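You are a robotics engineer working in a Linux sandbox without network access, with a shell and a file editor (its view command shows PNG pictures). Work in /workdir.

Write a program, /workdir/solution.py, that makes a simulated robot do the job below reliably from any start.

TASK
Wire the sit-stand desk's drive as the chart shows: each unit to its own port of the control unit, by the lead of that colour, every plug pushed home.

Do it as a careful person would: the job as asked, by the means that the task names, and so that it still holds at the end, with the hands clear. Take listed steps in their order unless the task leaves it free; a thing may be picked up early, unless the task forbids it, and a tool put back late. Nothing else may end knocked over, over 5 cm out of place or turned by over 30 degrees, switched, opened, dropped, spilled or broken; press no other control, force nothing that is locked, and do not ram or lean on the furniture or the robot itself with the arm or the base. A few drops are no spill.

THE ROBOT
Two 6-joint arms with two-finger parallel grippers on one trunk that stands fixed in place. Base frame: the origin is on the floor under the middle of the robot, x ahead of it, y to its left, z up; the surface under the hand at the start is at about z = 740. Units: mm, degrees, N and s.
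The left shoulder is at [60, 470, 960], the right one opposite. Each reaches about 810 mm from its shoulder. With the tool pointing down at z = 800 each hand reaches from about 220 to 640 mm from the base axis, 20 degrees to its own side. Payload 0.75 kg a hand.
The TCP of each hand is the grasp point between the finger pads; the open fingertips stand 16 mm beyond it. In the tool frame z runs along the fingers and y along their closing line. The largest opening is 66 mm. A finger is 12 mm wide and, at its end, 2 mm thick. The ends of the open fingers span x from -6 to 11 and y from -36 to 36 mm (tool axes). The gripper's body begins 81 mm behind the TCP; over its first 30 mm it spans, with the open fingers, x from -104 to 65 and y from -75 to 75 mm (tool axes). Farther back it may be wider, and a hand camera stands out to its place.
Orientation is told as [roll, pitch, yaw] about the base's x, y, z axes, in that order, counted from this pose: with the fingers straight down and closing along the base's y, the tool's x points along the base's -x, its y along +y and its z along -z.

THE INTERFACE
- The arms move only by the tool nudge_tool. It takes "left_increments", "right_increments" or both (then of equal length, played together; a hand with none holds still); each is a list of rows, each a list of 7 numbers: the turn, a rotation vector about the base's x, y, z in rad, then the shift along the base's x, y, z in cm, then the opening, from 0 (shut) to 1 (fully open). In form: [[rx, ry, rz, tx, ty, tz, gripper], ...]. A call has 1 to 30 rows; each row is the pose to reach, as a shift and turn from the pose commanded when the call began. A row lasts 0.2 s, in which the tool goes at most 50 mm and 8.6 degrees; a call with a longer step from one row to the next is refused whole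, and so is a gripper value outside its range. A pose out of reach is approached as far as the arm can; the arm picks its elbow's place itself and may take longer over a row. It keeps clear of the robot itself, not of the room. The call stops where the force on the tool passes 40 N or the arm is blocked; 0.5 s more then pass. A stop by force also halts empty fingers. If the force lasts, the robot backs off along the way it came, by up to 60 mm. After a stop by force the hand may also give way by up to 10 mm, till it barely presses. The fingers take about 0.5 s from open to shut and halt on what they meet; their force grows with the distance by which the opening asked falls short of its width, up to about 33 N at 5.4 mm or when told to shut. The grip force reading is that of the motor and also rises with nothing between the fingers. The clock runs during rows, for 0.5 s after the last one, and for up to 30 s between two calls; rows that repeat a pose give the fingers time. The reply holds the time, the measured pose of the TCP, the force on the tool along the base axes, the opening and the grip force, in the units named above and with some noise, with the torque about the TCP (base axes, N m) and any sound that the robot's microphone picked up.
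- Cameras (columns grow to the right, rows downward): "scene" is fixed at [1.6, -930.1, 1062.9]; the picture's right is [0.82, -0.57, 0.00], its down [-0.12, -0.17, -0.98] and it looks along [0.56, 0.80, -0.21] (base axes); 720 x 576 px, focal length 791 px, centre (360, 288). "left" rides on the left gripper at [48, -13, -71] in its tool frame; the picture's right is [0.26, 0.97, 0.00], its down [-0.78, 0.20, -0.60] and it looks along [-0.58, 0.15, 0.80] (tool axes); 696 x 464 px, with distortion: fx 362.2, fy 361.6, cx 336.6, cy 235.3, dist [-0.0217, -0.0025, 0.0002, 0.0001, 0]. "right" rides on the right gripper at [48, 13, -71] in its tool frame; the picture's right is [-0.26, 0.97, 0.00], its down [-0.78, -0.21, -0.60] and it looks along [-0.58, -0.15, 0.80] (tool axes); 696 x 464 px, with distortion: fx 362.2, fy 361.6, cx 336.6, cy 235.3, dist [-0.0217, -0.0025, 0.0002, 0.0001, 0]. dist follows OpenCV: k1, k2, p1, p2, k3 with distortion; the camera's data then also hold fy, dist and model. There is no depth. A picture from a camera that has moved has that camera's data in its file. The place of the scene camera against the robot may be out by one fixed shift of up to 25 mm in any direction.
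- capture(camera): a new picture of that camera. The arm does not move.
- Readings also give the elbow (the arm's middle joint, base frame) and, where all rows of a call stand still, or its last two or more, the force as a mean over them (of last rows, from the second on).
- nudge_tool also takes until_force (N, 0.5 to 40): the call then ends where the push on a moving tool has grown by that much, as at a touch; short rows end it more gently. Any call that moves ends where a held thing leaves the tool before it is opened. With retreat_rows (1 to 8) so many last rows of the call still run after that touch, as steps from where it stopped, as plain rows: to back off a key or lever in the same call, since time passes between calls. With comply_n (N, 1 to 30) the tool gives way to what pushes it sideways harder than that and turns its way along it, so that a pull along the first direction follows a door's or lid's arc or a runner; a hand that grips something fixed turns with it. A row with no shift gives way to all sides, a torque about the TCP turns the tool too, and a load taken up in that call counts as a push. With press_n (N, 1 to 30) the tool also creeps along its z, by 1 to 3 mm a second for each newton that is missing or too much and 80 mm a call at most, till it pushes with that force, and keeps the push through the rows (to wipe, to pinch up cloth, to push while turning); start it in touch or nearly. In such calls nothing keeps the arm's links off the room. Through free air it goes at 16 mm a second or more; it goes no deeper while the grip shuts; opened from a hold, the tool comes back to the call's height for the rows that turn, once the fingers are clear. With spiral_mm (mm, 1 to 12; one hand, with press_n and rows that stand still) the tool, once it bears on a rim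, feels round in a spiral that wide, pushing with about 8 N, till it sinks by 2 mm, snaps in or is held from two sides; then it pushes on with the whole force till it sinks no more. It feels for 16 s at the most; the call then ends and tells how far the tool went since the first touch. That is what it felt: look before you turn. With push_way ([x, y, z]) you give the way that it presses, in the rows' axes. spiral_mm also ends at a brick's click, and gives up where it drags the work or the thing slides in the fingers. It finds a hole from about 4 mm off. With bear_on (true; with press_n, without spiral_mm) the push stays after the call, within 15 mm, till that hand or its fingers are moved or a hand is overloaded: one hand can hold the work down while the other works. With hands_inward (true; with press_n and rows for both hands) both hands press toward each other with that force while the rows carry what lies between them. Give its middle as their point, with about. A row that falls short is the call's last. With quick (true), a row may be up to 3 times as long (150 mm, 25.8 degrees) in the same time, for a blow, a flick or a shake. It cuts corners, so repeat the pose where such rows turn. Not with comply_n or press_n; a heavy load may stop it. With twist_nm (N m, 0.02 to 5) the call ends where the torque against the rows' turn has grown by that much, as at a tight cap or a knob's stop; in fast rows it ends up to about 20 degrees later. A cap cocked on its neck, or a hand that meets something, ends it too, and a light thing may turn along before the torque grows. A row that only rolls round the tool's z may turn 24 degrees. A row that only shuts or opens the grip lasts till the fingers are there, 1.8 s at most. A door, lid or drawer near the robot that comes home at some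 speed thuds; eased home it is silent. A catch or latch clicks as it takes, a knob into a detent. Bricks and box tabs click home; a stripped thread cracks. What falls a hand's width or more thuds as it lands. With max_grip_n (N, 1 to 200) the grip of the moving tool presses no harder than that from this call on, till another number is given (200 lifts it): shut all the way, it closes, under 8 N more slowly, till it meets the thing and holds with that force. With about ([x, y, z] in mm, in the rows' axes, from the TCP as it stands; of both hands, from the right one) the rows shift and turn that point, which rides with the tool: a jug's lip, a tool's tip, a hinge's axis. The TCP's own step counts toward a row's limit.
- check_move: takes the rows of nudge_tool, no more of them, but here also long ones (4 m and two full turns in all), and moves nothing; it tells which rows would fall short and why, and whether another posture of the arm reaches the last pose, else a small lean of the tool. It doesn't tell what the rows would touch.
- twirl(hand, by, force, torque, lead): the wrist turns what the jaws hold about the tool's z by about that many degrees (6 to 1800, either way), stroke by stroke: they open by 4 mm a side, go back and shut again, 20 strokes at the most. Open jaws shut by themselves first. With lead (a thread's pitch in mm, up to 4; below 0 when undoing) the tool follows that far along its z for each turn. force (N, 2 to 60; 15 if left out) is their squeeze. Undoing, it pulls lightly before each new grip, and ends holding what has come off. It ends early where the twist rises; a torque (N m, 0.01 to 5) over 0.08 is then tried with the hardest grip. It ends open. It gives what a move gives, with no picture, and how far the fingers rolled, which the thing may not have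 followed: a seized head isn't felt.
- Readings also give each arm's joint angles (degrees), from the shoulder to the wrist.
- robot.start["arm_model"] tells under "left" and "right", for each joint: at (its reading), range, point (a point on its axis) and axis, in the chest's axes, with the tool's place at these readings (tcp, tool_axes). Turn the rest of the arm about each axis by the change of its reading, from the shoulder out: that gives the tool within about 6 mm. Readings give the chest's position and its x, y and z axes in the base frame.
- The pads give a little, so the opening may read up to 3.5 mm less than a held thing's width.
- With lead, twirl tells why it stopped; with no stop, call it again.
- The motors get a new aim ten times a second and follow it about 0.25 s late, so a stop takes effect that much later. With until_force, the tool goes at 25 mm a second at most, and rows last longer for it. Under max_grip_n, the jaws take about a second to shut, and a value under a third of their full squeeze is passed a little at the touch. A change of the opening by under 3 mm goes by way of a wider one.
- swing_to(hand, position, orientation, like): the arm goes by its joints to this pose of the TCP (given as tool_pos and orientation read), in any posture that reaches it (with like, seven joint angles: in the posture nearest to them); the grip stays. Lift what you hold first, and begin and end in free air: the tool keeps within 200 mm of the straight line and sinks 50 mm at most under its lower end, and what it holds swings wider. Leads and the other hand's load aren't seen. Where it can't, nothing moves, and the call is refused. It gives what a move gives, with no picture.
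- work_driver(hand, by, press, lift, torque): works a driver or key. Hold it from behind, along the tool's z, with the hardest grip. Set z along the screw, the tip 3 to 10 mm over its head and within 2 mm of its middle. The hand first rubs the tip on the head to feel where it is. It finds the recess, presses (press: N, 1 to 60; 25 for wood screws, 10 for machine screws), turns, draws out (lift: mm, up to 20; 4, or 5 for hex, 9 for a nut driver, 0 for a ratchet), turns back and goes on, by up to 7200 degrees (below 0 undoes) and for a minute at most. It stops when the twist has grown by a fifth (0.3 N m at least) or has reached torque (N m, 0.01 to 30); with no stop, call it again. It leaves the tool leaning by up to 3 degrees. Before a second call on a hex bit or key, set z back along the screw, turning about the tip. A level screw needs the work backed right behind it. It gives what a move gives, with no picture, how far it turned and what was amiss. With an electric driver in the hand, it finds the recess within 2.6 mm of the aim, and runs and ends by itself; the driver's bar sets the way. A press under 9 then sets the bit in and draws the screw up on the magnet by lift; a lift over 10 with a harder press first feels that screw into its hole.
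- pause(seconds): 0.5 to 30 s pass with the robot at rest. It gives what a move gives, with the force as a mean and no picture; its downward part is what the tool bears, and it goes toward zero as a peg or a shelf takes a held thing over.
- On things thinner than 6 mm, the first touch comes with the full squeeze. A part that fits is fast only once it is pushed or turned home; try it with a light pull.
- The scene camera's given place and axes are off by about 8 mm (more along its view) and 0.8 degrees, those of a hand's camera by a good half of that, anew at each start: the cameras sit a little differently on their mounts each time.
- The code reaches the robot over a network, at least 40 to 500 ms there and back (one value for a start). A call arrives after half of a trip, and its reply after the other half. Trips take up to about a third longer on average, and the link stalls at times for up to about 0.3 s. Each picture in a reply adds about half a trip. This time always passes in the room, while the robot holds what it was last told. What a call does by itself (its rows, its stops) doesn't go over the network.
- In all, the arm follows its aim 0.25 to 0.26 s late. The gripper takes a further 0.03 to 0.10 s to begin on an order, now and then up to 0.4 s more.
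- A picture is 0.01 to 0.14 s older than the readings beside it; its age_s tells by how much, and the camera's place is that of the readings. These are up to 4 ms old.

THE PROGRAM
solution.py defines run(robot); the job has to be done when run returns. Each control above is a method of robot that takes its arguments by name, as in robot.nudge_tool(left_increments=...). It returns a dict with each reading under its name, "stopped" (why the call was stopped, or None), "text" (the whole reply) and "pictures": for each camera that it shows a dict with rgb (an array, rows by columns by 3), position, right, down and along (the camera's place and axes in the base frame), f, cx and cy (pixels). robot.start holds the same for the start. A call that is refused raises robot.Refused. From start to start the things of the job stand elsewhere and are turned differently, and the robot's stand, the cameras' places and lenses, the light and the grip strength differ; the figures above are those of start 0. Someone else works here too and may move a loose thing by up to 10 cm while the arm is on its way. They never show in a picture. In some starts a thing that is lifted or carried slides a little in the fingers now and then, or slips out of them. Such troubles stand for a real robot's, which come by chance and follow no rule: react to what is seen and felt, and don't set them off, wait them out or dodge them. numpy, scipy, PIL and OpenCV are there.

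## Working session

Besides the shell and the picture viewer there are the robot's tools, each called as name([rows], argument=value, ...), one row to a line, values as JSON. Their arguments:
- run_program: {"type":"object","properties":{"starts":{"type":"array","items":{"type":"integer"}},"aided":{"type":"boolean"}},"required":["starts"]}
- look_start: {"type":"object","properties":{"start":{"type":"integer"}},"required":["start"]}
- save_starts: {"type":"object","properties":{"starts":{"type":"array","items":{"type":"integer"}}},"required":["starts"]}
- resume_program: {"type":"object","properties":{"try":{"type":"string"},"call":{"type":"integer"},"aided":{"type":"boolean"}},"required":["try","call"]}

Start 0 reads:
clock: 0.0
left_tool_pos: [348.9, 46.4, 978.2]
left_orientation: [0.9, 0.5, -0.2]
left_contact_force: [0.0, -0.7, 0.4]
left_ft_torque: [0.05, 0.05, 0.0]
left_finger_gap: 65.8
left_grip_force: 0.1
left_joint angles: [55.7, 33.8, 0.0, 55.8, 0.0, 91.4, 55.4]
left_elbow: [183.1, 291.1, 1175.4]
right_tool_pos: [397.3, -266.5, 1040.9]
right_orientation: [-0.5, 0.7, 0.2]
right_contact_force: [-0.9, -0.2, -0.3]
right_ft_torque: [0.0, 0.0, 0.03]
right_finger_gap: 66.1
right_grip_force: 0.1
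right_joint angles: [31.1, 7.2, 0.0, 84.6, 0.0, 89.0, 30.9]
right_elbow: [143.5, -418.2, 1249.3]
chest position: [0.0, 0.2, 960.2]
chest axes: [[1.0, 0.0004, 0.0], [-0.0004, 1.0, 0.0], [0.0, 0.0, 1.0]]
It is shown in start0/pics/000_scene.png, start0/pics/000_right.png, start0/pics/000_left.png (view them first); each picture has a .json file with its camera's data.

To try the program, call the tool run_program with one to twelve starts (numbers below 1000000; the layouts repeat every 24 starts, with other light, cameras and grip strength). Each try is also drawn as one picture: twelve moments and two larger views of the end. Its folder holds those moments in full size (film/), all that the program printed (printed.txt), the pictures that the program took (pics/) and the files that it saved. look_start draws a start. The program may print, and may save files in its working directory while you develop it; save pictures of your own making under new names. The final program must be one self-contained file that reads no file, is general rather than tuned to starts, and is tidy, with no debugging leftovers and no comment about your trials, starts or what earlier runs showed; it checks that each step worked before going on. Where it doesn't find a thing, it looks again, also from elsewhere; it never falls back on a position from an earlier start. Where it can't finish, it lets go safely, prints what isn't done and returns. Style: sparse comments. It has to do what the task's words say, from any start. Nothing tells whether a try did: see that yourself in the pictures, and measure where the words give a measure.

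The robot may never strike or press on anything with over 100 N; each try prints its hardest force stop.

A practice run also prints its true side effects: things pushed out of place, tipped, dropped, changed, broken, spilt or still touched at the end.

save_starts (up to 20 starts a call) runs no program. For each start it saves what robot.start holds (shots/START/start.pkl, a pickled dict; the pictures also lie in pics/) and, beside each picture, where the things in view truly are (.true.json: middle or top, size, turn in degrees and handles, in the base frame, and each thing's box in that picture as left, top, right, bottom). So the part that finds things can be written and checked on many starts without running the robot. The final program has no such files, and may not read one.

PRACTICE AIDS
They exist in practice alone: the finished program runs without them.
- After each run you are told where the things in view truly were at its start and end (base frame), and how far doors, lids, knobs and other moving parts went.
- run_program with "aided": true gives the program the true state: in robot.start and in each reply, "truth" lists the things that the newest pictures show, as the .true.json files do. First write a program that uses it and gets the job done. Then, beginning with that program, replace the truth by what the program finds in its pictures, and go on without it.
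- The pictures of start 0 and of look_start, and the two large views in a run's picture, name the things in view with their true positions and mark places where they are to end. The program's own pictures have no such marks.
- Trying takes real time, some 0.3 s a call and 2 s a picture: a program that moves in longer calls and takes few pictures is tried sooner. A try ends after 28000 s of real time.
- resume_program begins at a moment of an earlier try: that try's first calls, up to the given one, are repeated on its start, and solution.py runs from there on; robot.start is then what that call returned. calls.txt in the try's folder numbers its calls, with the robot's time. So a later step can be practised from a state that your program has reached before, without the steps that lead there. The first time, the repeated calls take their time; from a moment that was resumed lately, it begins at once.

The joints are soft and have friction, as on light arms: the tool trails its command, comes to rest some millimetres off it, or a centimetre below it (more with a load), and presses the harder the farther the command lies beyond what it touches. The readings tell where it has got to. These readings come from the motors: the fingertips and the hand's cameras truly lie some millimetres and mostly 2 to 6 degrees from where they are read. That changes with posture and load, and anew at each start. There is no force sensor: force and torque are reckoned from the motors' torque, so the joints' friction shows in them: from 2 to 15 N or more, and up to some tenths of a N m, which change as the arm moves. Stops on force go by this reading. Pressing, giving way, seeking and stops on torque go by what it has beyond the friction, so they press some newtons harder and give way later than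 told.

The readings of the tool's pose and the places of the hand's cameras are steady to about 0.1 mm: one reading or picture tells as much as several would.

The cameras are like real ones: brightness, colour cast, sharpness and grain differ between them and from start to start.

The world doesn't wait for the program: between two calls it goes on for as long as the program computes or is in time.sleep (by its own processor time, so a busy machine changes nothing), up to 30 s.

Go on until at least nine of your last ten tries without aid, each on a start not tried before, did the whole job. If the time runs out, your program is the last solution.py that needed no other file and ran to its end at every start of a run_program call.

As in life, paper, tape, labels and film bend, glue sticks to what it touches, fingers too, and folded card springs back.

```bash
cd /workdir; ls -laR . | head -50; cat start0/pics/*.json; nproc; free -g
```

```text
.:
total 16
drwxr-xr-x  4 agent agent 4096 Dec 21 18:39 .
drwxr-xr-x 22 root  root  4096 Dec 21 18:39 ..
drwxr-xr-x  2 agent agent 4096 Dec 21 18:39 pics
drwxr-xr-x  3 agent agent 4096 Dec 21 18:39 start0

./pics:
total 8
drwxr-xr-x 2 agent agent 4096 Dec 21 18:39 .
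drwxr-xr-x 4 agent agent 4096 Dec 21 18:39 ..

./start0:
total 12
drwxr-xr-x 3 agent agent 4096 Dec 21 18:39 .
drwxr-xr-x 4 agent agent 4096 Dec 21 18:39 ..
drwxr-xr-x 2 agent agent 4096 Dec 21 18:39 pics

./start0/pics:
total 1404
drwxr-xr-x 2 agent agent   4096 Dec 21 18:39 .
drwxr-xr-x 3 agent agent   4096 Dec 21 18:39 ..
-rw-r--r-- 1 agent agent    271 Jan  1  1970 000_left.json
-rw-r--r-- 1 agent agent 410801 Jan  1  1970 000_left.png
-rw-r--r-- 1 agent agent    277 Jan  1  1970 000_right.json
-rw-r--r-- 1 agent agent 422392 Jan  1  1970 000_right.png
-rw-r--r-- 1 agent agent    190 Jan  1  1970 000_scene.json
-rw-r--r-- 1 agent agent 573511 Jan  1  1970 000_scene.png
{"position": [301.4, 32.2, 1049.7], "right": [-0.2527, 0.9674, 0.0177], "down": [0.7824, 0.1935, 0.592], "along": [0.5692, 0.1633, -0.8058], "f": 362.2, "cx": 336.6, "cy": 235.3, "fy": 361.6, "dist": [-0.0217, -0.0025, 0.0002, 0.0001, 0], "model": "radial", "age_s": 0.1}{"position": [350.0, -252.4, 1113.6], "right": [0.2519, 0.9677, -0.0108], "down": [0.784, -0.1975, 0.5885], "along": [0.5674, -0.1567, -0.8084], "f": 362.2, "cx": 336.6, "cy": 235.3, "fy": 361.6, "dist": [-0.0217, -0.0025, 0.0002, 0.0001, 0], "model": "radial", "age_s": 0.101}{"position": [1.6, -930.1, 1062.9], "right": [0.8187, -0.5742, 0.0], "down": [-0.122, -0.174, -0.9772], "along": [0.5611, 0.8, -0.2125], "f": 791.3, "cx": 360.0, "cy": 288.0, "age_s": 0.093}2
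               total        used        free      shared  buff/cache   available
Mem:               3           0           3           0           0           3
Swap:              0           0           0
```

View /workdir/start0/pics/000_scene.png

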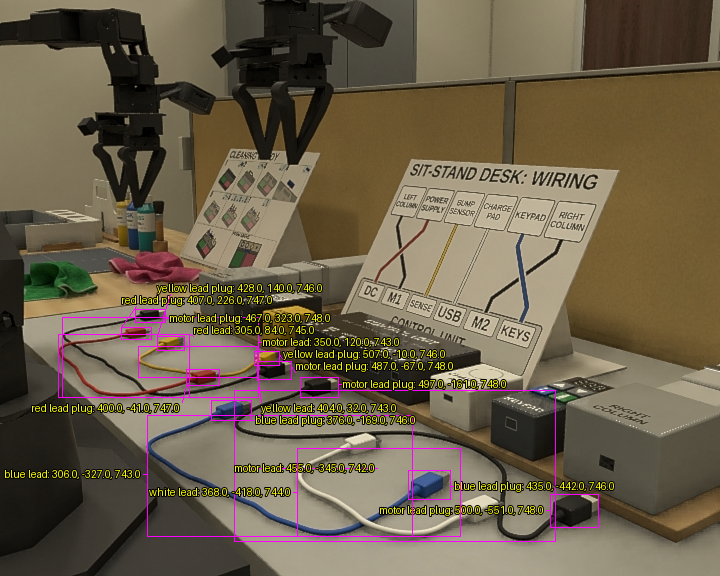

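View /workdir/start0/pics/000_right.png

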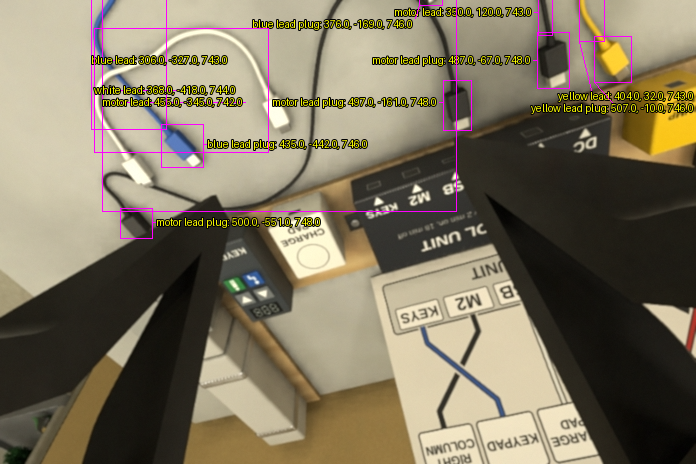

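View /workdir/start0/pics/000_left.png

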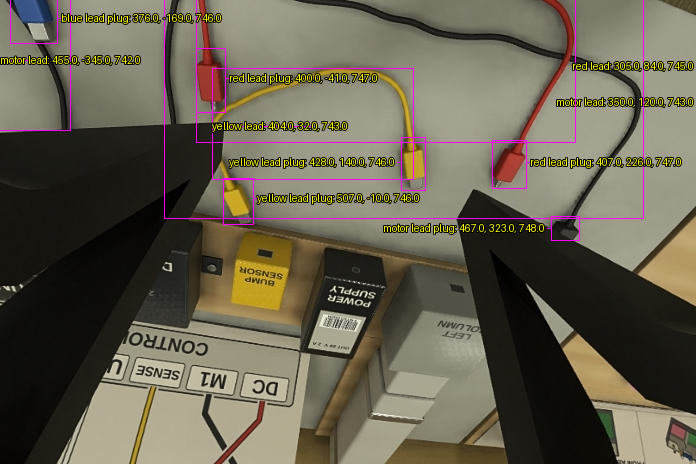

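save_starts(starts=[0,1,2,3,4,5,6,7,8,9,10,11])

```text
shots/0: start.pkl, pics/000_scene.true.json, pics/000_right.true.json, pics/000_left.true.json
shots/1: start.pkl, pics/000_scene.true.json, pics/000_right.true.json, pics/000_left.true.json
shots/2: start.pkl, pics/000_scene.true.json, pics/000_right.true.json, pics/000_left.true.json
shots/3: start.pkl, pics/000_scene.true.json, pics/000_right.true.json, pics/000_left.true.json
shots/4: start.pkl, pics/000_scene.true.json, pics/000_right.true.json, pics/000_left.true.json
shots/5: start.pkl, pics/000_scene.true.json, pics/000_right.true.json, pics/000_left.true.json
shots/6: start.pkl, pics/000_scene.true.json, pics/000_right.true.json, pics/000_left.true.json
shots/7: start.pkl, pics/000_scene.true.json, pics/000_right.true.json, pics/000_left.true.json
shots/8: start.pkl, pics/000_scene.true.json, pics/000_right.true.json, pics/000_left.true.json
shots/9: start.pkl, pics/000_scene.true.json, pics/000_right.true.json, pics/000_left.true.json
shots/10: start.pkl, pics/000_scene.true.json, pics/000_right.true.json, pics/000_left.true.json
shots/11: start.pkl, pics/000_scene.true.json, pics/000_right.true.json, pics/000_left.true.json
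```

```bash
cd /workdir; ls -R shots | head -40; cat shots/0/pics/*scene*.true.json; python3 -c "
import pickle
d=pickle.load(open('shots/0/start.pkl','rb'))
for k,v in d.items():
    if k!='pictures': print(k, v)
"; python3 -V; pip list 2>/dev/null
```

```text
shots:
0
1
10
11
2
3
4
5
6
7
8
9

shots/0:
pics
start.pkl

shots/0/pics:
000_left.json
000_left.png
000_left.true.json
000_right.json
000_right.png
000_right.true.json
000_scene.json
000_scene.png
000_scene.true.json

shots/1:
pics
start.pkl

shots/1/pics:
000_left.json
000_left.png
000_left.true.json
000_right.json
000_right.png
000_right.true.json
{"time_s": 0.0, "things": [{"name": "motor lead", "centre": [350.0, 120.0, 743.0], "corners": [[322.0, 302.0, 742.0], [341.0, -66.0, 742.0], [464.0, -69.0, 748.0], [444.0, 322.0, 748.0]], "top_z": 748.0, "box": [62, 317, 258, 397]}, {"name": "motor lead plug", "centre": [467.0, 323.0, 748.0], "size": [20.0, 16.0, 49.0], "yaw": -86.0, "tilt": 90, "foot_top_z": [740.0, 756.0], "box": [135, 309, 165, 322]}, {"name": "motor lead plug", "centre": [487.0, -67.0, 748.0], "size": [20.0, 16.0, 49.0], "yaw": -84.0, "tilt": 90, "foot_top_z": [740.0, 756.0], "box": [257, 361, 291, 379]}, {"name": "red lead", "centre": [305.0, 84.0, 745.0], "corners": [[290.0, -42.0, 746.0], [379.0, -45.0, 748.0], [385.0, 225.0, 746.0], [298.0, 214.0, 747.0]], "top_z": 748.0, "box": [58, 334, 189, 397]}, {"name": "red lead plug", "centre": [407.0, 226.0, 747.0], "size": [17.0, 13.0, 48.0], "yaw": -88.0, "tilt": 89, "foot_top_z": [740.0, 753.0], "box": [121, 327, 151, 339]}, {"name": "red lead plug", "centre": [400.0, -41.0, 747.0], "size": [17.0, 13.0, 48.0], "yaw": -80.0, "tilt": 87, "foot_top_z": [740.0, 755.0], "box": [186, 369, 219, 385]}, {"name": "yellow lead", "centre": [404.0, 32.0, 743.0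], "corners": [[365.0, 94.0, 742.0], [432.0, -36.0, 742.0], [486.0, -21.0, 746.0], [407.0, 130.0, 746.0]], "top_z": 746.0, "box": [138, 346, 257, 377]}, {"name": "yellow lead plug", "centre": [428.0, 140.0, 746.0], "size": [17.0, 13.0, 51.0], "yaw": -62.0, "tilt": 90, "foot_top_z": [740.0, 753.0], "box": [157, 336, 184, 350]}, {"name": "yellow lead plug", "centre": [507.0, -10.0, 746.0], "size": [17.0, 13.0, 51.0], "yaw": -62.0, "tilt": 90, "foot_top_z": [740.0, 753.0], "box": [254, 351, 279, 365]}, {"name": "motor lead", "centre": [455.0, -345.0, 742.0], "corners": [[369.0, -196.0, 742.0], [441.0, -553.0, 742.0], [477.0, -551.0, 748.0], [475.0, -161.0, 748.0]], "top_z": 748.0, "box": [234, 390, 555, 541]}, {"name": "motor lead plug", "centre": [500.0, -551.0, 748.0], "size": [20.0, 16.0, 49.0], "yaw": -89.0, "tilt": 90, "foot_top_z": [740.0, 756.0], "box": [550, 494, 598, 527]}, {"name": "motor lead plug", "centre": [497.0, -161.0, 748.0], "size": [20.0, 16.0, 49.0], "yaw": -90.0, "tilt": 90, "foot_top_z": [740.0, 756.0], "box": [300, 377, 338, 397]}, {"name": "blue lead", "centre": [306.0, -327.0, 743.0], "corners": [[269.0, -200.0, 742.0], [319.0, -456.0, 742.0], [412.0, -447.0, 746.0], [353.0, -173.0, 746.0]], "top_z": 746.0, "box": [147, 415, 412, 536]}, {"name": "blue lead plug", "centre": [435.0, -442.0, 746.0], "size": [17.0, 13.0, 51.0], "yaw": -78.0, "tilt": 90, "foot_top_z": [740.0, 753.0], "box": [408, 470, 450, 499]}, {"name": "blue lead plug", "centre": [376.0, -169.0, 746.0], "size": [17.0, 13.0, 51.0], "yaw": -78.0, "tilt": 90, "foot_top_z": [740.0, 753.0], "box": [211, 400, 251, 420]}, {"name": "white lead", "centre": [368.0, -418.0, 744.0], "corners": [[362.0, -345.0, 742.0], [363.0, -492.0, 745.0], [418.0, -503.0, 746.0], [416.0, -333.0, 746.0]], "top_z":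 747.0, "box": [297, 448, 460, 536]}]}stopped None
text clock: 0.0
left_tool_pos: [348.9, 46.4, 978.2]
left_orientation: [0.9, 0.5, -0.2]
left_contact_force: [0.0, -0.7, 0.4]
left_ft_torque: [0.05, 0.05, 0.0]
left_finger_gap: 65.8
left_grip_force: 0.1
left_joint angles: [55.7, 33.8, 0.0, 55.8, 0.0, 91.4, 55.4]
left_elbow: [183.1, 291.1, 1175.4]
right_tool_pos: [397.3, -266.5, 1040.9]
right_orientation: [-0.5, 0.7, 0.2]
right_contact_force: [-0.9, -0.2, -0.3]
right_ft_torque: [0.0, 0.0, 0.03]
right_finger_gap: 66.1
right_grip_force: 0.1
right_joint angles: [31.1, 7.2, 0.0, 84.6, 0.0, 89.0, 30.9]
right_elbow: [143.5, -418.2, 1249.3]
chest position: [0.0, 0.2, 960.2]
chest axes: [[1.0, 0.0004, 0.0], [-0.0004, 1.0, 0.0], [0.0, 0.0, 1.0]]
clock 0.0
left_tool_pos [348.9, 46.4, 978.2]
left_orientation [0.9, 0.5, -0.2]
left_contact_force [0.0, -0.7, 0.4]
left_ft_torque [0.05, 0.05, 0.0]
left_finger_gap 65.8
left_grip_force 0.1
left_joint angles [55.7, 33.8, 0.0, 55.8, 0.0, 91.4, 55.4]
left_elbow [183.1, 291.1, 1175.4]
right_tool_pos [397.3, -266.5, 1040.9]
right_orientation [-0.5, 0.7, 0.2]
right_contact_force [-0.9, -0.2, -0.3]
right_ft_torque [0.0, 0.0, 0.03]
right_finger_gap 66.1
right_grip_force 0.1
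right_joint angles [31.1, 7.2, 0.0, 84.6, 0.0, 89.0, 30.9]
right_elbow [143.5, -418.2, 1249.3]
chest position [0.0, 0.2, 960.2]
chest axes [[1.0, 0.0004, 0.0], [-0.0004, 1.0, 0.0], [0.0, 0.0, 1.0]]
arm_model {'left': {'at': [55.72, 33.84, 0.0, 55.8, -0.02, 91.42, 55.41], 'range': [[-175.0, 175.0], [-104.0, 70.0], [0.0, 0.0], [2.0, 178.0], [-175.0, 175.0], [-105.0, 126.0], [-175.0, 175.0]], 'point': [[60.0, 470.0, -48.0], [60.0, 470.0, 0.0], [60.0, 470.0, 0.0], [182.0, 291.1, 216.0], [294.6, 125.8, 217.2], [350.9, 43.2, 217.8], [349.9, 44.8, 113.1]], 'axis': [[0.0, 0.0, -1.0], [0.8263, 0.5632, 0.0], [0.0, 0.0, 0.0], [0.8263, 0.5632, 0.0], [-0.5632, 0.8263, -0.0061], [0.8263, 0.5632, 0.0004], [0.0102, -0.0156, 0.9998]], 'slides': [False, False, False, False, False, False, False], 'tcp': [349.0, 46.3, 18.1], 'tool_axes': [[-0.9999, 0.0046, 0.0095], [0.0047, 0.9999, 0.0156], [-0.0094, 0.0156, -0.9998]]}, 'right': {'at': [31.12, 7.2, 0.0, 84.63, -0.01, 89.03, 30.91], 'range': [[-175.0, 175.0], [-104.0, 70.0], [0.0, 0.0], [2.0, 178.0], [-175.0, 175.0], [-105.0, 126.0], [-175.0, 175.0]], 'point': [[60.0, -470.0, -48.1], [60.0, -470.0, 0.0], [60.0, -470.0, 0.0], [142.8, -420.0, 290.2], [313.9, -316.7, 283.8], [399.5, -265.0, 280.6], [398.1, -265.9, 175.8]], 'axis': [[0.0, 0.0, 1.0], [-0.5169, 0.8561, 0.0], [0.0, 0.0, 0.0], [-0.5169, 0.8561, 0.0], [0.8556, 0.5166, -0.032], [-0.5169, 0.8561, -0.0002], [-0.0128, -0.0079, -0.9999]], 'slides': [False, False, False, False, False, False, False], 'tcp': [397.0, -266.6, 80.9], 'tool_axes': [[-0.9999, -0.0028, 0.0121], [-0.0029, 1.0, -0.0079], [-0.012, -0.0079, -0.9999]]}}
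Python 3.13.15
```

save_starts(starts=[12,13,14,15,16,17,18,19,20,21,22,23])

```text
shots/12: start.pkl, pics/000_scene.true.json, pics/000_right.true.json, pics/000_left.true.json
shots/13: start.pkl, pics/000_scene.true.json, pics/000_right.true.json, pics/000_left.true.json
shots/14: start.pkl, pics/000_scene.true.json, pics/000_right.true.json, pics/000_left.true.json
shots/15: start.pkl, pics/000_scene.true.json, pics/000_right.true.json, pics/000_left.true.json
shots/16: start.pkl, pics/000_scene.true.json, pics/000_right.true.json, pics/000_left.true.json
shots/17: start.pkl, pics/000_scene.true.json, pics/000_right.true.json, pics/000_left.true.json
shots/18: start.pkl, pics/000_scene.true.json, pics/000_right.true.json, pics/000_left.true.json
shots/19: start.pkl, pics/000_scene.true.json, pics/000_right.true.json, pics/000_left.true.json
shots/20: start.pkl, pics/000_scene.true.json, pics/000_right.true.json, pics/000_left.true.json
shots/21: start.pkl, pics/000_scene.true.json, pics/000_right.true.json, pics/000_left.true.json
shots/22: start.pkl, pics/000_scene.true.json, pics/000_right.true.json, pics/000_left.true.json
shots/23: start.pkl, pics/000_scene.true.json, pics/000_right.true.json, pics/000_left.true.json
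```

```bash
cd /workdir; python3 -c "
import cv2, scipy, numpy, PIL
print(cv2.__version__, scipy.__version__, numpy.__version__, PIL.__version__)
import numpy as np
for g in range(2):
    ims=[cv2.imread(f'shots/{i}/pics/000_scene.png') for i in range(6*g,6*g+6)]
    m=np.vstack([np.hstack(ims[0:2]),np.hstack(ims[2:4]),np.hstack(ims[4:6])])
    cv2.imwrite(f'/tmp/m{g}.png',m)
"; python3 -c "import torch"; python3 -c "import sklearn"; python3 -c "import matplotlib"; python3 -c "import mujoco"; which gcc g++; fc-list | head -20
```

```text
4.12.0 1.16.1 2.3.5 12.3.0Traceback (most recent call last):
  File "<string>", line 1, in <module>
    import torch
ModuleNotFoundError: No module named 'torch'
Traceback (most recent call last):
  File "<string>", line 1, in <module>
    import sklearn
ModuleNotFoundError: No module named 'sklearn'
Traceback (most recent call last):
  File "<string>", line 1, in <module>
    import matplotlib
ModuleNotFoundError: No module named 'matplotlib'
which: no gcc in (/usr/local/sbin:/usr/local/bin:/usr/sbin:/usr/bin:/sbin:/bin)
which: no g++ in (/usr/local/sbin:/usr/local/bin:/usr/sbin:/usr/bin:/sbin:/bin)
bash: fc-list: command not found
```

View /tmp/m0.png

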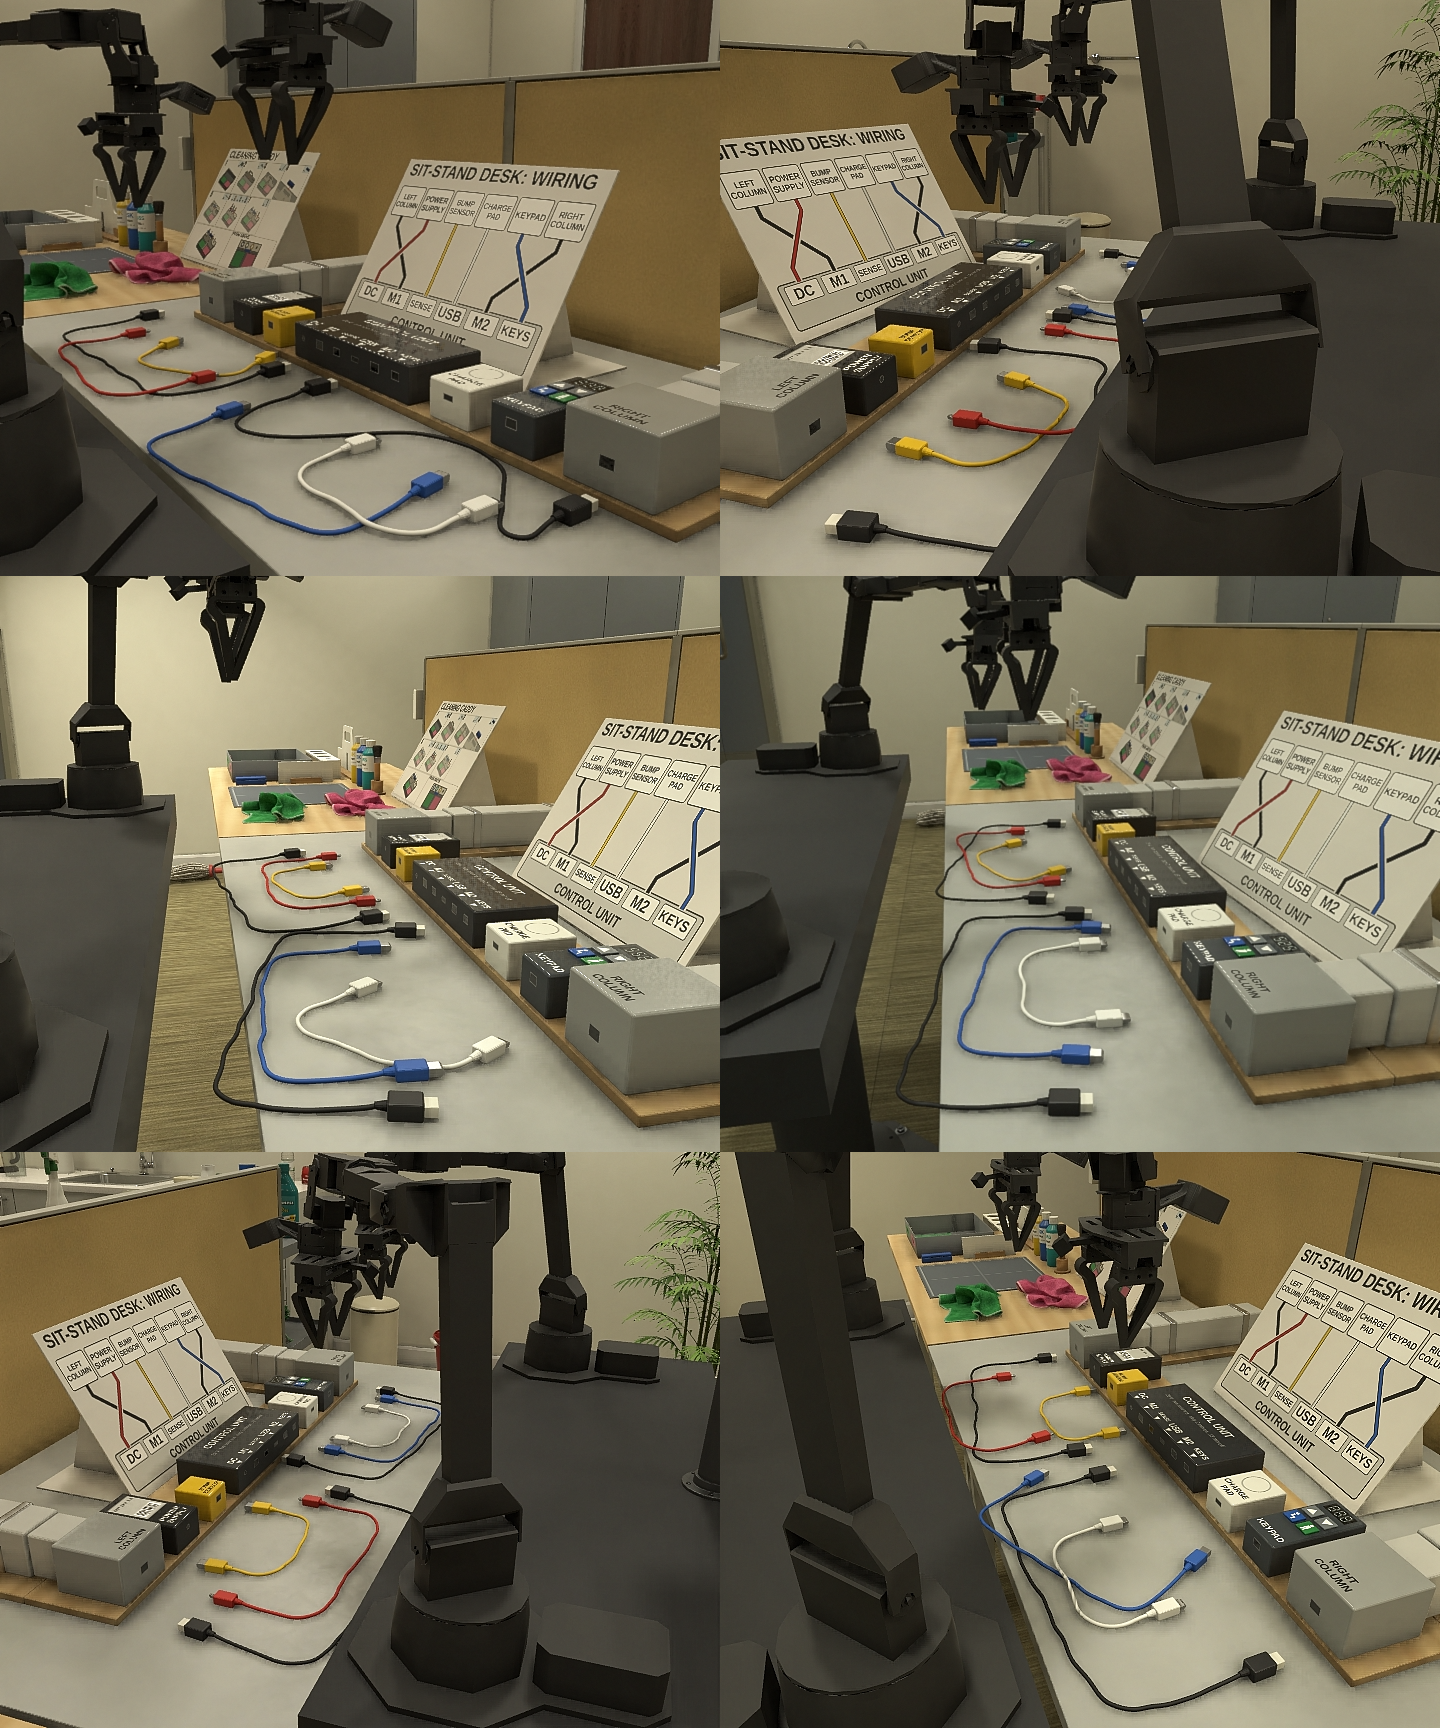

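View /tmp/m1.png

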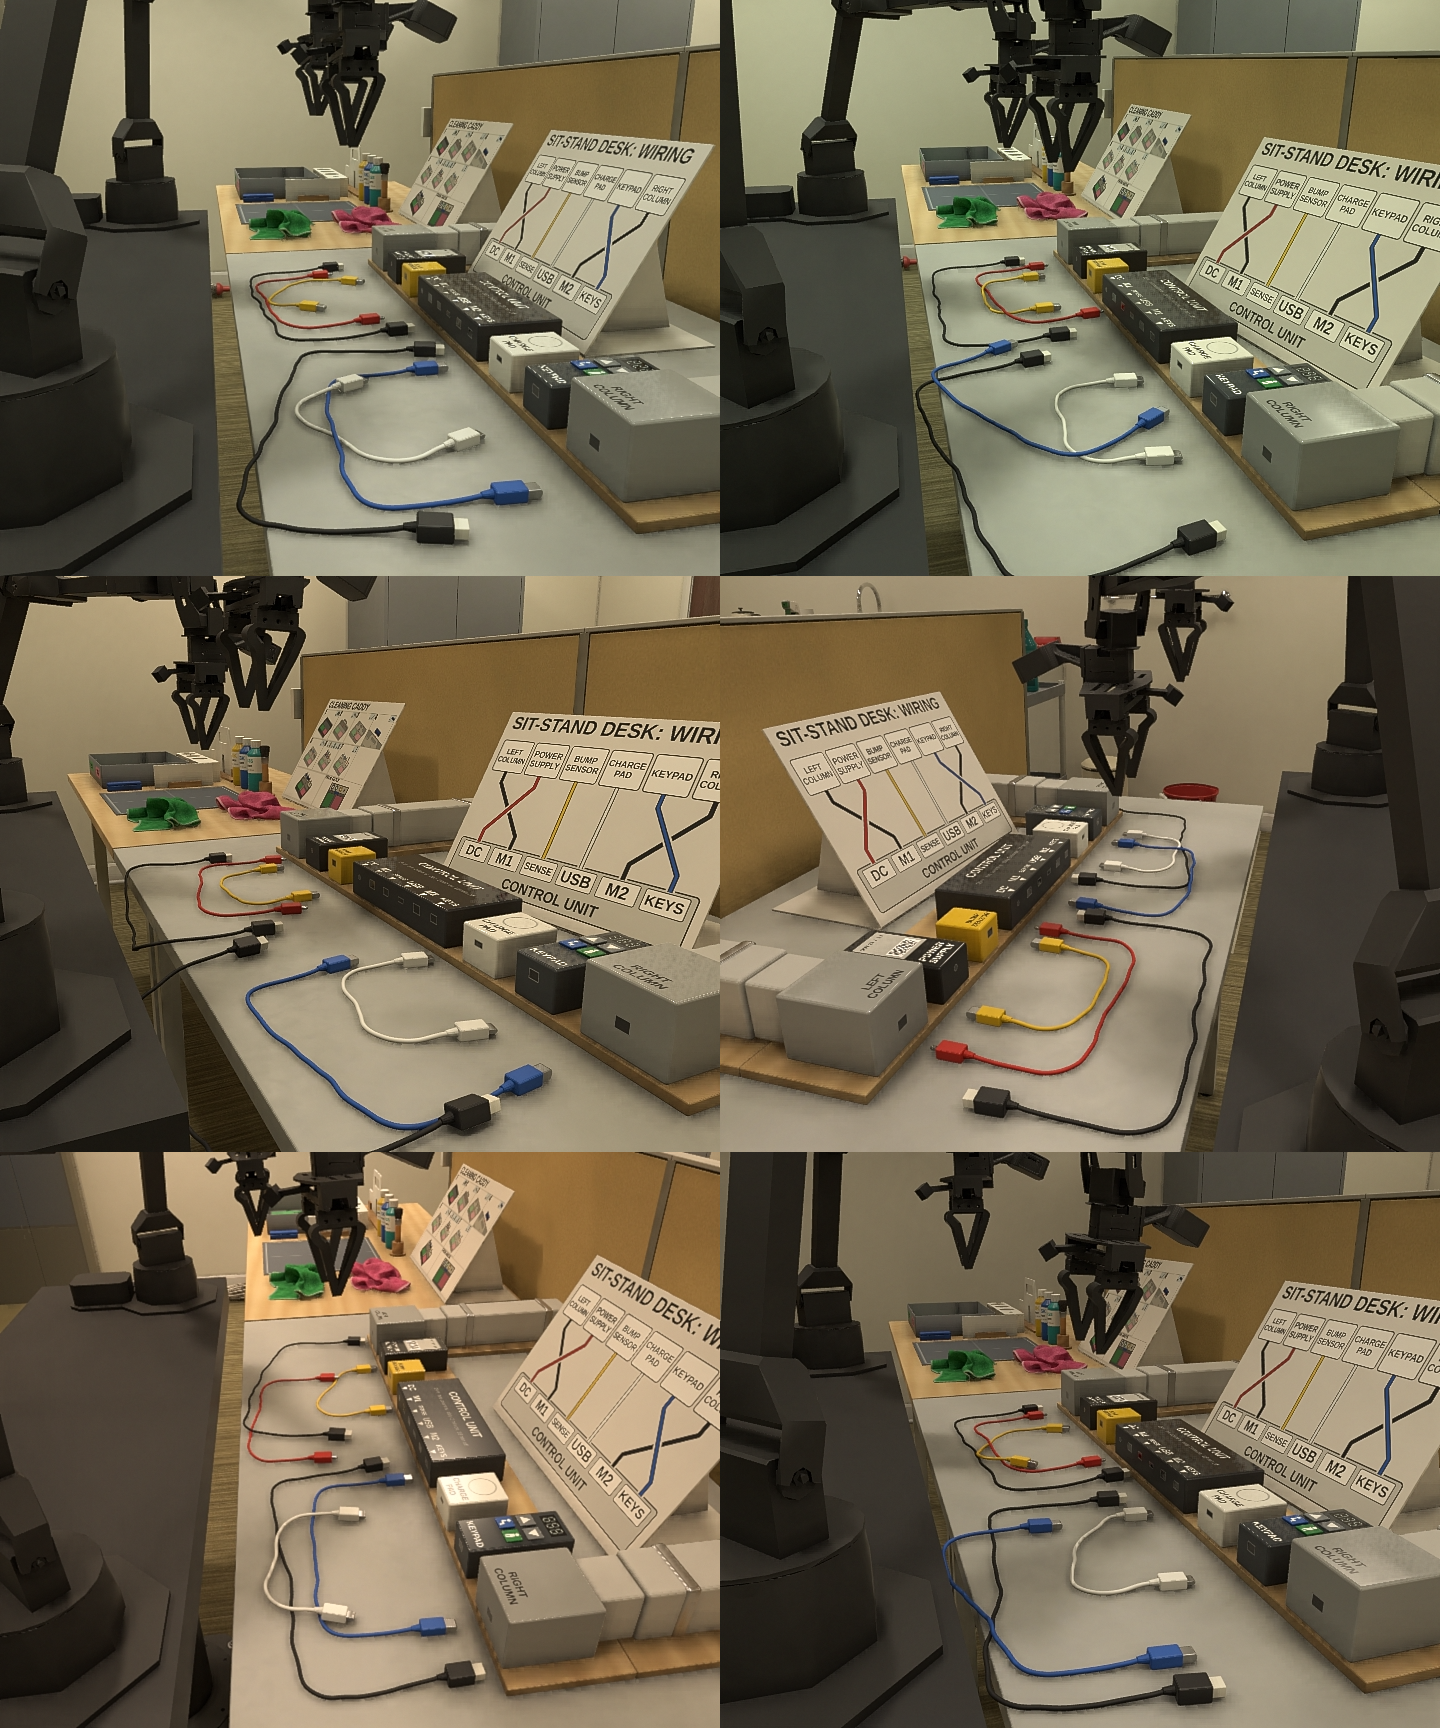

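```bash
cd /workdir; python3 -c "
import cv2
import numpy as np
ims=[cv2.resize(cv2.imread(f'shots/{i}/pics/000_scene.png'),(600,480),interpolation=cv2.INTER_AREA) for i in range(12,24)]
m=np.vstack([np.hstack(ims[3*k:3*k+3]) for k in range(4)])
cv2.imwrite(f'/tmp/m0.png',m)
import json,pickle
names=set()
for i in range(24):
    T={}
    for c in ['scene','left','right']:
        for t in json.load(open(f'shots/{i}/pics/000_{c}.true.json'))['things']:
            names.add(t['name'])
            if 'plug' in t['name']: T[(t['name'],tuple(t['centre']))]=t
    d=pickle.load(open(f'shots/{i}/start.pkl','rb'))
    print(i, d['left_tool_pos'], d['right_tool_pos'], d['pictures']['scene']['position'], d['chest position'])
    print('   ', ' | '.join(f'{k[0][:3]} {int(k[1][0])},{int(k[1][1])},{int(k[1][2])} y{int(t[\"yaw\"])} t{t[\"tilt\"]}' for k,t in sorted(T.items(), key=lambda kv:-kv[0][1][1])))
print(names)
"
```

```text
0 [348.9, 46.4, 978.2] [397.3, -266.5, 1040.9] [   1.6 -930.1 1062.9] [0.0, 0.2, 960.2]
    mot 467,323,748 y-86 t90 | red 407,226,747 y-88 t89 | yel 428,140,746 y-62 t90 | yel 507,-10,746 y-62 t90 | red 400,-41,747 y-80 t87 | mot 487,-67,748 y-84 t90 | mot 497,-161,748 y-90 t90 | blu 376,-169,746 y-78 t90 | blu 435,-442,746 y-78 t90 | mot 500,-551,748 y-89 t90
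1 [336.1, 106.1, 979.0] [355.0, -219.6, 1007.2] [  38.2  812.1 1098.4] [0.0, 0.1, 960.2]
    mot 341,400,748 y-81 t90 | yel 366,278,746 y-95 t90 | red 339,209,747 y-91 t88 | yel 328,102,746 y-104 t90 | mot 403,15,748 y-81 t90 | red 339,-71,746 y-90 t90 | mot 349,-130,748 y-86 t90 | blu 337,-168,746 y-95 t90 | blu 312,-447,746 y-96 t90 | mot 376,-519,748 y-87 t90
2 [270.5, 102.5, 1088.3] [267.0, -109.2, 1078.7] [ 222.5 -863.1 1054. ] [-0.2, -0.0, 960.0]
    mot 390,400,748 y-81 t90 | red 454,368,746 y-87 t90 | yel 423,302,746 y-87 t90 | yel 452,145,746 y-80 t90 | red 457,89,746 y-92 t90 | mot 449,14,748 y-81 t90 | mot 480,-47,748 y-106 t90 | blu 421,-92,746 y-97 t90 | blu 390,-371,746 y-96 t90 | mot 370,-421,748 y-106 t90
3 [346.2, 66.8, 1019.0] [374.9, -350.2, 1063.7] [  279.8 -1031.4  1136.9] [0.1, -0.0, 960.1]
    mot 485,233,748 y-102 t90 | red 405,197,747 y-93 t89 | yel 391,123,746 y-70 t90 | yel 449,-37,746 y-70 t90 | red 433,-81,746 y-89 t90 | mot 402,-148,748 y-105 t90 | mot 447,-215,748 y-102 t90 | blu 463,-261,746 y-105 t90 | blu 391,-532,746 y-105 t90 | mot 368,-597,748 y-102 t90
4 [315.1, 160.2, 1053.8] [325.9, -134.5, 1050.5] [ -31.2 1117.8 1352.5] [0.1, -0.0, 959.9]
    mot 383,425,748 y-96 t90 | red 381,357,746 y-91 t90 | yel 430,294,746 y-86 t90 | yel 441,124,746 y-86 t90 | red 374,77,746 y-91 t90 | mot 341,38,748 y-96 t90 | mot 456,-50,748 y-98 t90 | blu 412,-115,746 y-95 t90 | blu 393,-394,746 y-94 t90 | mot 404,-437,748 y-98 t90
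5 [325.9, 137.0, 1049.7] [344.4, -236.4, 1032.9] [ 116.2 -845.5 1263.2] [0.1, -0.1, 960.0]
    mot 432,374,748 y-96 t90 | red 329,309,747 y-90 t87 | yel 455,195,746 y-93 t90 | red 332,51,747 y-79 t90 | yel 446,26,746 y-93 t90 | mot 373,-12,748 y-95 t90 | blu 290,-66,746 y-61 t90 | mot 384,-89,748 y-87 t90 | blu 428,-310,746 y-60 t90 | mot 410,-479,748 y-86 t90
6 [354.4, 221.2, 1048.2] [336.5, -104.0, 1022.0] [ 179.6 -890.4 1058.6] [-0.0, -0.0, 960.0]
    mot 402,406,748 y-86 t90 | red 373,352,746 y-85 t90 | yel 419,299,746 y-123 t90 | yel 326,157,746 y-123 t90 | red 402,74,746 y-84 t90 | mot 428,17,748 y-86 t90 | mot 442,-70,748 y-106 t90 | blu 426,-130,746 y-91 t90 | blu 411,-409,746 y-93 t90 | mot 334,-445,748 y-106 t90
7 [342.5, 83.0, 1018.7] [353.6, -222.3, 1029.5] [ 167.1 -935.1 1114. ] [0.1, -0.2, 960.0]
    mot 388,344,748 y-90 t90 | red 429,304,746 y-87 t90 | yel 406,240,747 y-91 t90 | yel 394,72,746 y-90 t90 | red 457,31,746 y-83 t90 | mot 390,-46,748 y-90 t90 | blu 301,-68,746 y-63 t90 | mot 334,-119,748 y-81 t90 | blu 431,-306,746 y-60 t90 | mot 395,-505,748 y-81 t90
8 [347.7, 55.7, 978.7] [333.9, -251.4, 1038.7] [ 112.5 -954.5 1055.7] [0.2, -0.1, 959.9]
    mot 415,264,748 y-92 t90 | red 502,216,746 y-104 t90 | yel 475,162,746 y-92 t90 | yel 469,-8,746 y-92 t90 | red 434,-56,746 y-104 t90 | mot 373,-122,749 y-98 t90 | mot 334,-179,750 y-82 t90 | blu 412,-263,746 y-82 t90 | blu 451,-540,746 y-82 t90 | mot 382,-562,750 y-87 t90
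9 [338.7, 98.1, 979.1] [312.6, -164.5, 1071.4] [ 141.3  810.9 1158.7] [0.1, -0.0, 959.9]
    mot 375,367,748 y-87 t90 | red 443,310,746 y-90 t90 | yel 434,242,746 y-92 t90 | yel 427,72,746 y-92 t90 | red 442,30,746 y-90 t90 | mot 396,-23,748 y-87 t90 | blu 422,-65,746 y-93 t90 | mot 447,-152,748 y-83 t90 | blu 431,-339,747 y-94 t88 | mot 512,-537,748 y-81 t90
10 [270.9, 100.7, 1074.8] [347.5, -230.7, 1086.0] [ 280.5 -890.8 1297.8] [0.3, 0.1, 959.9]
    mot 451,370,748 y-101 t90 | yel 453,230,746 y-90 t90 | red 376,204,747 y-99 t91 | yel 453,60,746 y-90 t90 | mot 371,-11,748 y-104 t90 | red 341,-74,746 y-97 t90 | mot 416,-109,748 y-82 t90 | blu 444,-152,746 y-93 t90 | blu 432,-431,746 y-92 t90 | mot 443,-497,748 y-89 t90
11 [277.3, 80.8, 1054.4] [371.7, -189.1, 980.1] [ 144.9 -917.4 1099.2] [-0.0, -0.1, 959.9]
    mot 423,369,748 y-85 t90 | red 423,327,746 y-86 t90 | yel 437,236,746 y-111 t90 | yel 340,73,748 y-126 t86 | red 443,48,746 y-86 t90 | mot 454,-20,748 y-85 t90 | mot 417,-103,748 y-99 t90 | blu 313,-157,747 y-92 t86 | blu 350,-441,746 y-97 t90 | mot 352,-487,748 y-100 t90
12 [370.7, 192.0, 1022.9] [273.4, -91.9, 1060.9] [  58.4 -803.8 1069.2] [-0.2, -0.0, 960.0]
    mot 423,467,748 y-86 t90 | red 447,411,746 y-81 t90 | yel 502,355,746 y-117 t90 | yel 425,203,746 y-117 t90 | red 491,134,746 y-81 t90 | mot 449,78,748 y-86 t90 | mot 461,-31,748 y-103 t90 | blu 438,-78,746 y-96 t90 | blu 407,-357,746 y-96 t90 | mot 370,-410,748 y-103 t90
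13 [347.5, 56.3, 978.5] [357.6, -215.5, 1050.0] [  87.4 -928.2 1146.8] [-0.1, -0.2, 960.1]
    mot 356,311,748 y-86 t90 | red 296,239,746 y-72 t90 | yel 404,239,746 y-83 t90 | yel 424,70,746 y-83 t90 | red 363,-33,746 y-76 t90 | mot 374,-77,748 y-87 t90 | mot 366,-146,748 y-88 t90 | blu 380,-213,746 y-81 t90 | blu 427,-489,746 y-80 t90 | mot 359,-536,748 y-94 t90
14 [348.1, 51.1, 1001.3] [330.2, -256.3, 1080.9] [ 230.3  667.  1129.2] [0.1, 0.2, 960.0]
    mot 494,227,748 y-100 t90 | red 418,204,746 y-74 t90 | yel 460,122,746 y-126 t90 | yel 395,-16,747 y-114 t87 | red 510,-55,746 y-71 t90 | mot 401,-152,748 y-104 t90 | mot 497,-260,748 y-94 t90 | blu 406,-268,747 y-96 t87 | blu 388,-540,747 y-94 t87 | mot 460,-648,748 y-96 t90
15 [379.0, 173.8, 979.7] [324.2, -139.8, 1045.7] [  92.3  817.5 1118.2] [0.1, -0.0, 959.9]
    mot 450,429,748 y-96 t90 | red 462,363,746 y-86 t90 | yel 472,316,746 y-97 t90 | yel 453,147,746 y-97 t90 | red 482,84,746 y-86 t90 | mot 412,41,748 y-96 t90 | mot 471,-69,748 y-92 t90 | blu 468,-116,746 y-99 t90 | blu 449,-395,746 y-97 t90 | mot 458,-460,748 y-93 t90
16 [285.4, 41.0, 1038.6] [343.9, -310.6, 1025.9] [   63.2 -1010.5  1124.7] [-0.0, 0.0, 959.9]
    mot 453,266,748 y-93 t90 | red 299,182,746 y-82 t90 | yel 411,161,746 y-113 t90 | yel 343,4,746 y-113 t90 | red 337,-96,747 y-82 t91 | mot 432,-124,748 y-93 t90 | blu 307,-162,746 y-72 t90 | mot 443,-224,748 y-105 t90 | blu 391,-429,747 y-73 t87 | mot 357,-603,748 y-108 t90
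17 [284.3, 48.8, 1047.4] [357.9, -214.9, 1048.5] [ 160.2  693.2 1127.3] [-0.0, 0.2, 960.0]
    mot 420,285,748 y-95 t90 | red 508,261,746 y-98 t90 | yel 426,116,747 y-103 t87 | red 471,-17,746 y-97 t90 | yel 386,-48,746 y-102 t90 | mot 361,-99,749 y-100 t90 | mot 440,-175,748 y-92 t90 | blu 361,-207,746 y-70 t90 | blu 429,-478,746 y-75 t90 | mot 433,-565,748 y-93 t90
18 [345.8, 66.2, 978.1] [339.3, -242.8, 1075.8] [  99.6 -941.9 1164. ] [-0.1, -0.2, 960.1]
    mot 409,280,748 y-87 t90 | red 457,226,746 y-88 t90 | yel 420,165,747 y-88 t88 | yel 432,9,746 y-78 t90 | red 466,-52,746 y-87 t90 | mot 430,-110,748 y-87 t90 | mot 502,-153,748 y-91 t90 | blu 391,-175,747 y-85 t87 | blu 427,-455,746 y-87 t90 | mot 507,-543,748 y-89 t90
19 [349.3, 44.9, 978.8] [363.4, -310.5, 1028.4] [ 122.2 -994.1 1152.1] [0.1, 0.0, 960.0]
    mot 310,233,749 y-69 t90 | yel 497,211,746 y-86 t90 | red 398,201,746 y-67 t90 | yel 507,41,746 y-86 t90 | red 505,-58,746 y-67 t90 | mot 416,-145,748 y-79 t90 | mot 416,-213,748 y-85 t90 | blu 458,-256,746 y-92 t90 | blu 448,-536,746 y-92 t90 | mot 453,-601,748 y-84 t90
20 [349.2, 44.8, 978.8] [412.5, -295.8, 1038.6] [ 258.  -985.2 1148.2] [0.1, 0.2, 960.0]
    mot 390,303,748 y-81 t90 | yel 422,211,746 y-85 t90 | red 483,132,746 y-117 t90 | yel 439,40,746 y-87 t90 | mot 453,-82,748 y-83 t90 | red 366,-122,746 y-112 t90 | mot 408,-169,748 y-87 t90 | blu 388,-217,746 y-84 t90 | blu 418,-495,746 y-84 t90 | mot 431,-558,748 y-87 t90
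21 [326.8, 132.6, 1005.3] [262.4, -120.4, 1070.3] [ 176.1 -910.9 1171.5] [0.1, -0.1, 960.0]
    mot 439,335,748 y-101 t90 | red 369,325,747 y-87 t89 | yel 441,275,746 y-124 t90 | yel 347,133,746 y-124 t90 | red 400,49,746 y-83 t90 | mot 358,-47,748 y-102 t90 | mot 356,-108,748 y-80 t90 | blu 447,-160,746 y-102 t90 | blu 389,-433,747 y-100 t89 | mot 424,-492,748 y-80 t90
22 [313.0, 163.5, 1043.8] [284.1, -49.5, 1066.5] [  42.3 -763.4 1155.9] [0.1, -0.0, 959.9]
    mot 426,525,748 y-88 t90 | yel 454,372,746 y-113 t90 | red 444,308,746 y-101 t90 | yel 393,213,746 y-113 t90 | mot 440,135,748 y-87 t90 | red 392,35,746 y-99 t90 | mot 335,-7,750 y-85 t90 | blu 386,-49,746 y-106 t90 | blu 308,-318,746 y-106 t90 | mot 352,-394,749 y-90 t90
23 [265.6, 113.9, 1070.8] [327.8, -129.9, 1059.2] [ 105.6 -819.5 1225.6] [0.2, 0.0, 959.9]
    mot 482,447,748 y-93 t90 | red 502,378,746 y-93 t90 | yel 403,278,746 y-84 t90 | yel 420,109,746 y-84 t90 | red 487,98,746 y-93 t90 | mot 459,58,748 y-93 t90 | mot 476,-51,748 y-87 t90 | blu 424,-122,747 y-95 t90 | blu 398,-401,747 y-96 t87 | mot 494,-441,748 y-88 t90
{'yellow lead', 'motor lead', 'red lead plug', 'motor lead plug', 'yellow lead plug', 'blue lead', 'blue lead plug', 'red lead', 'white lead'}
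```

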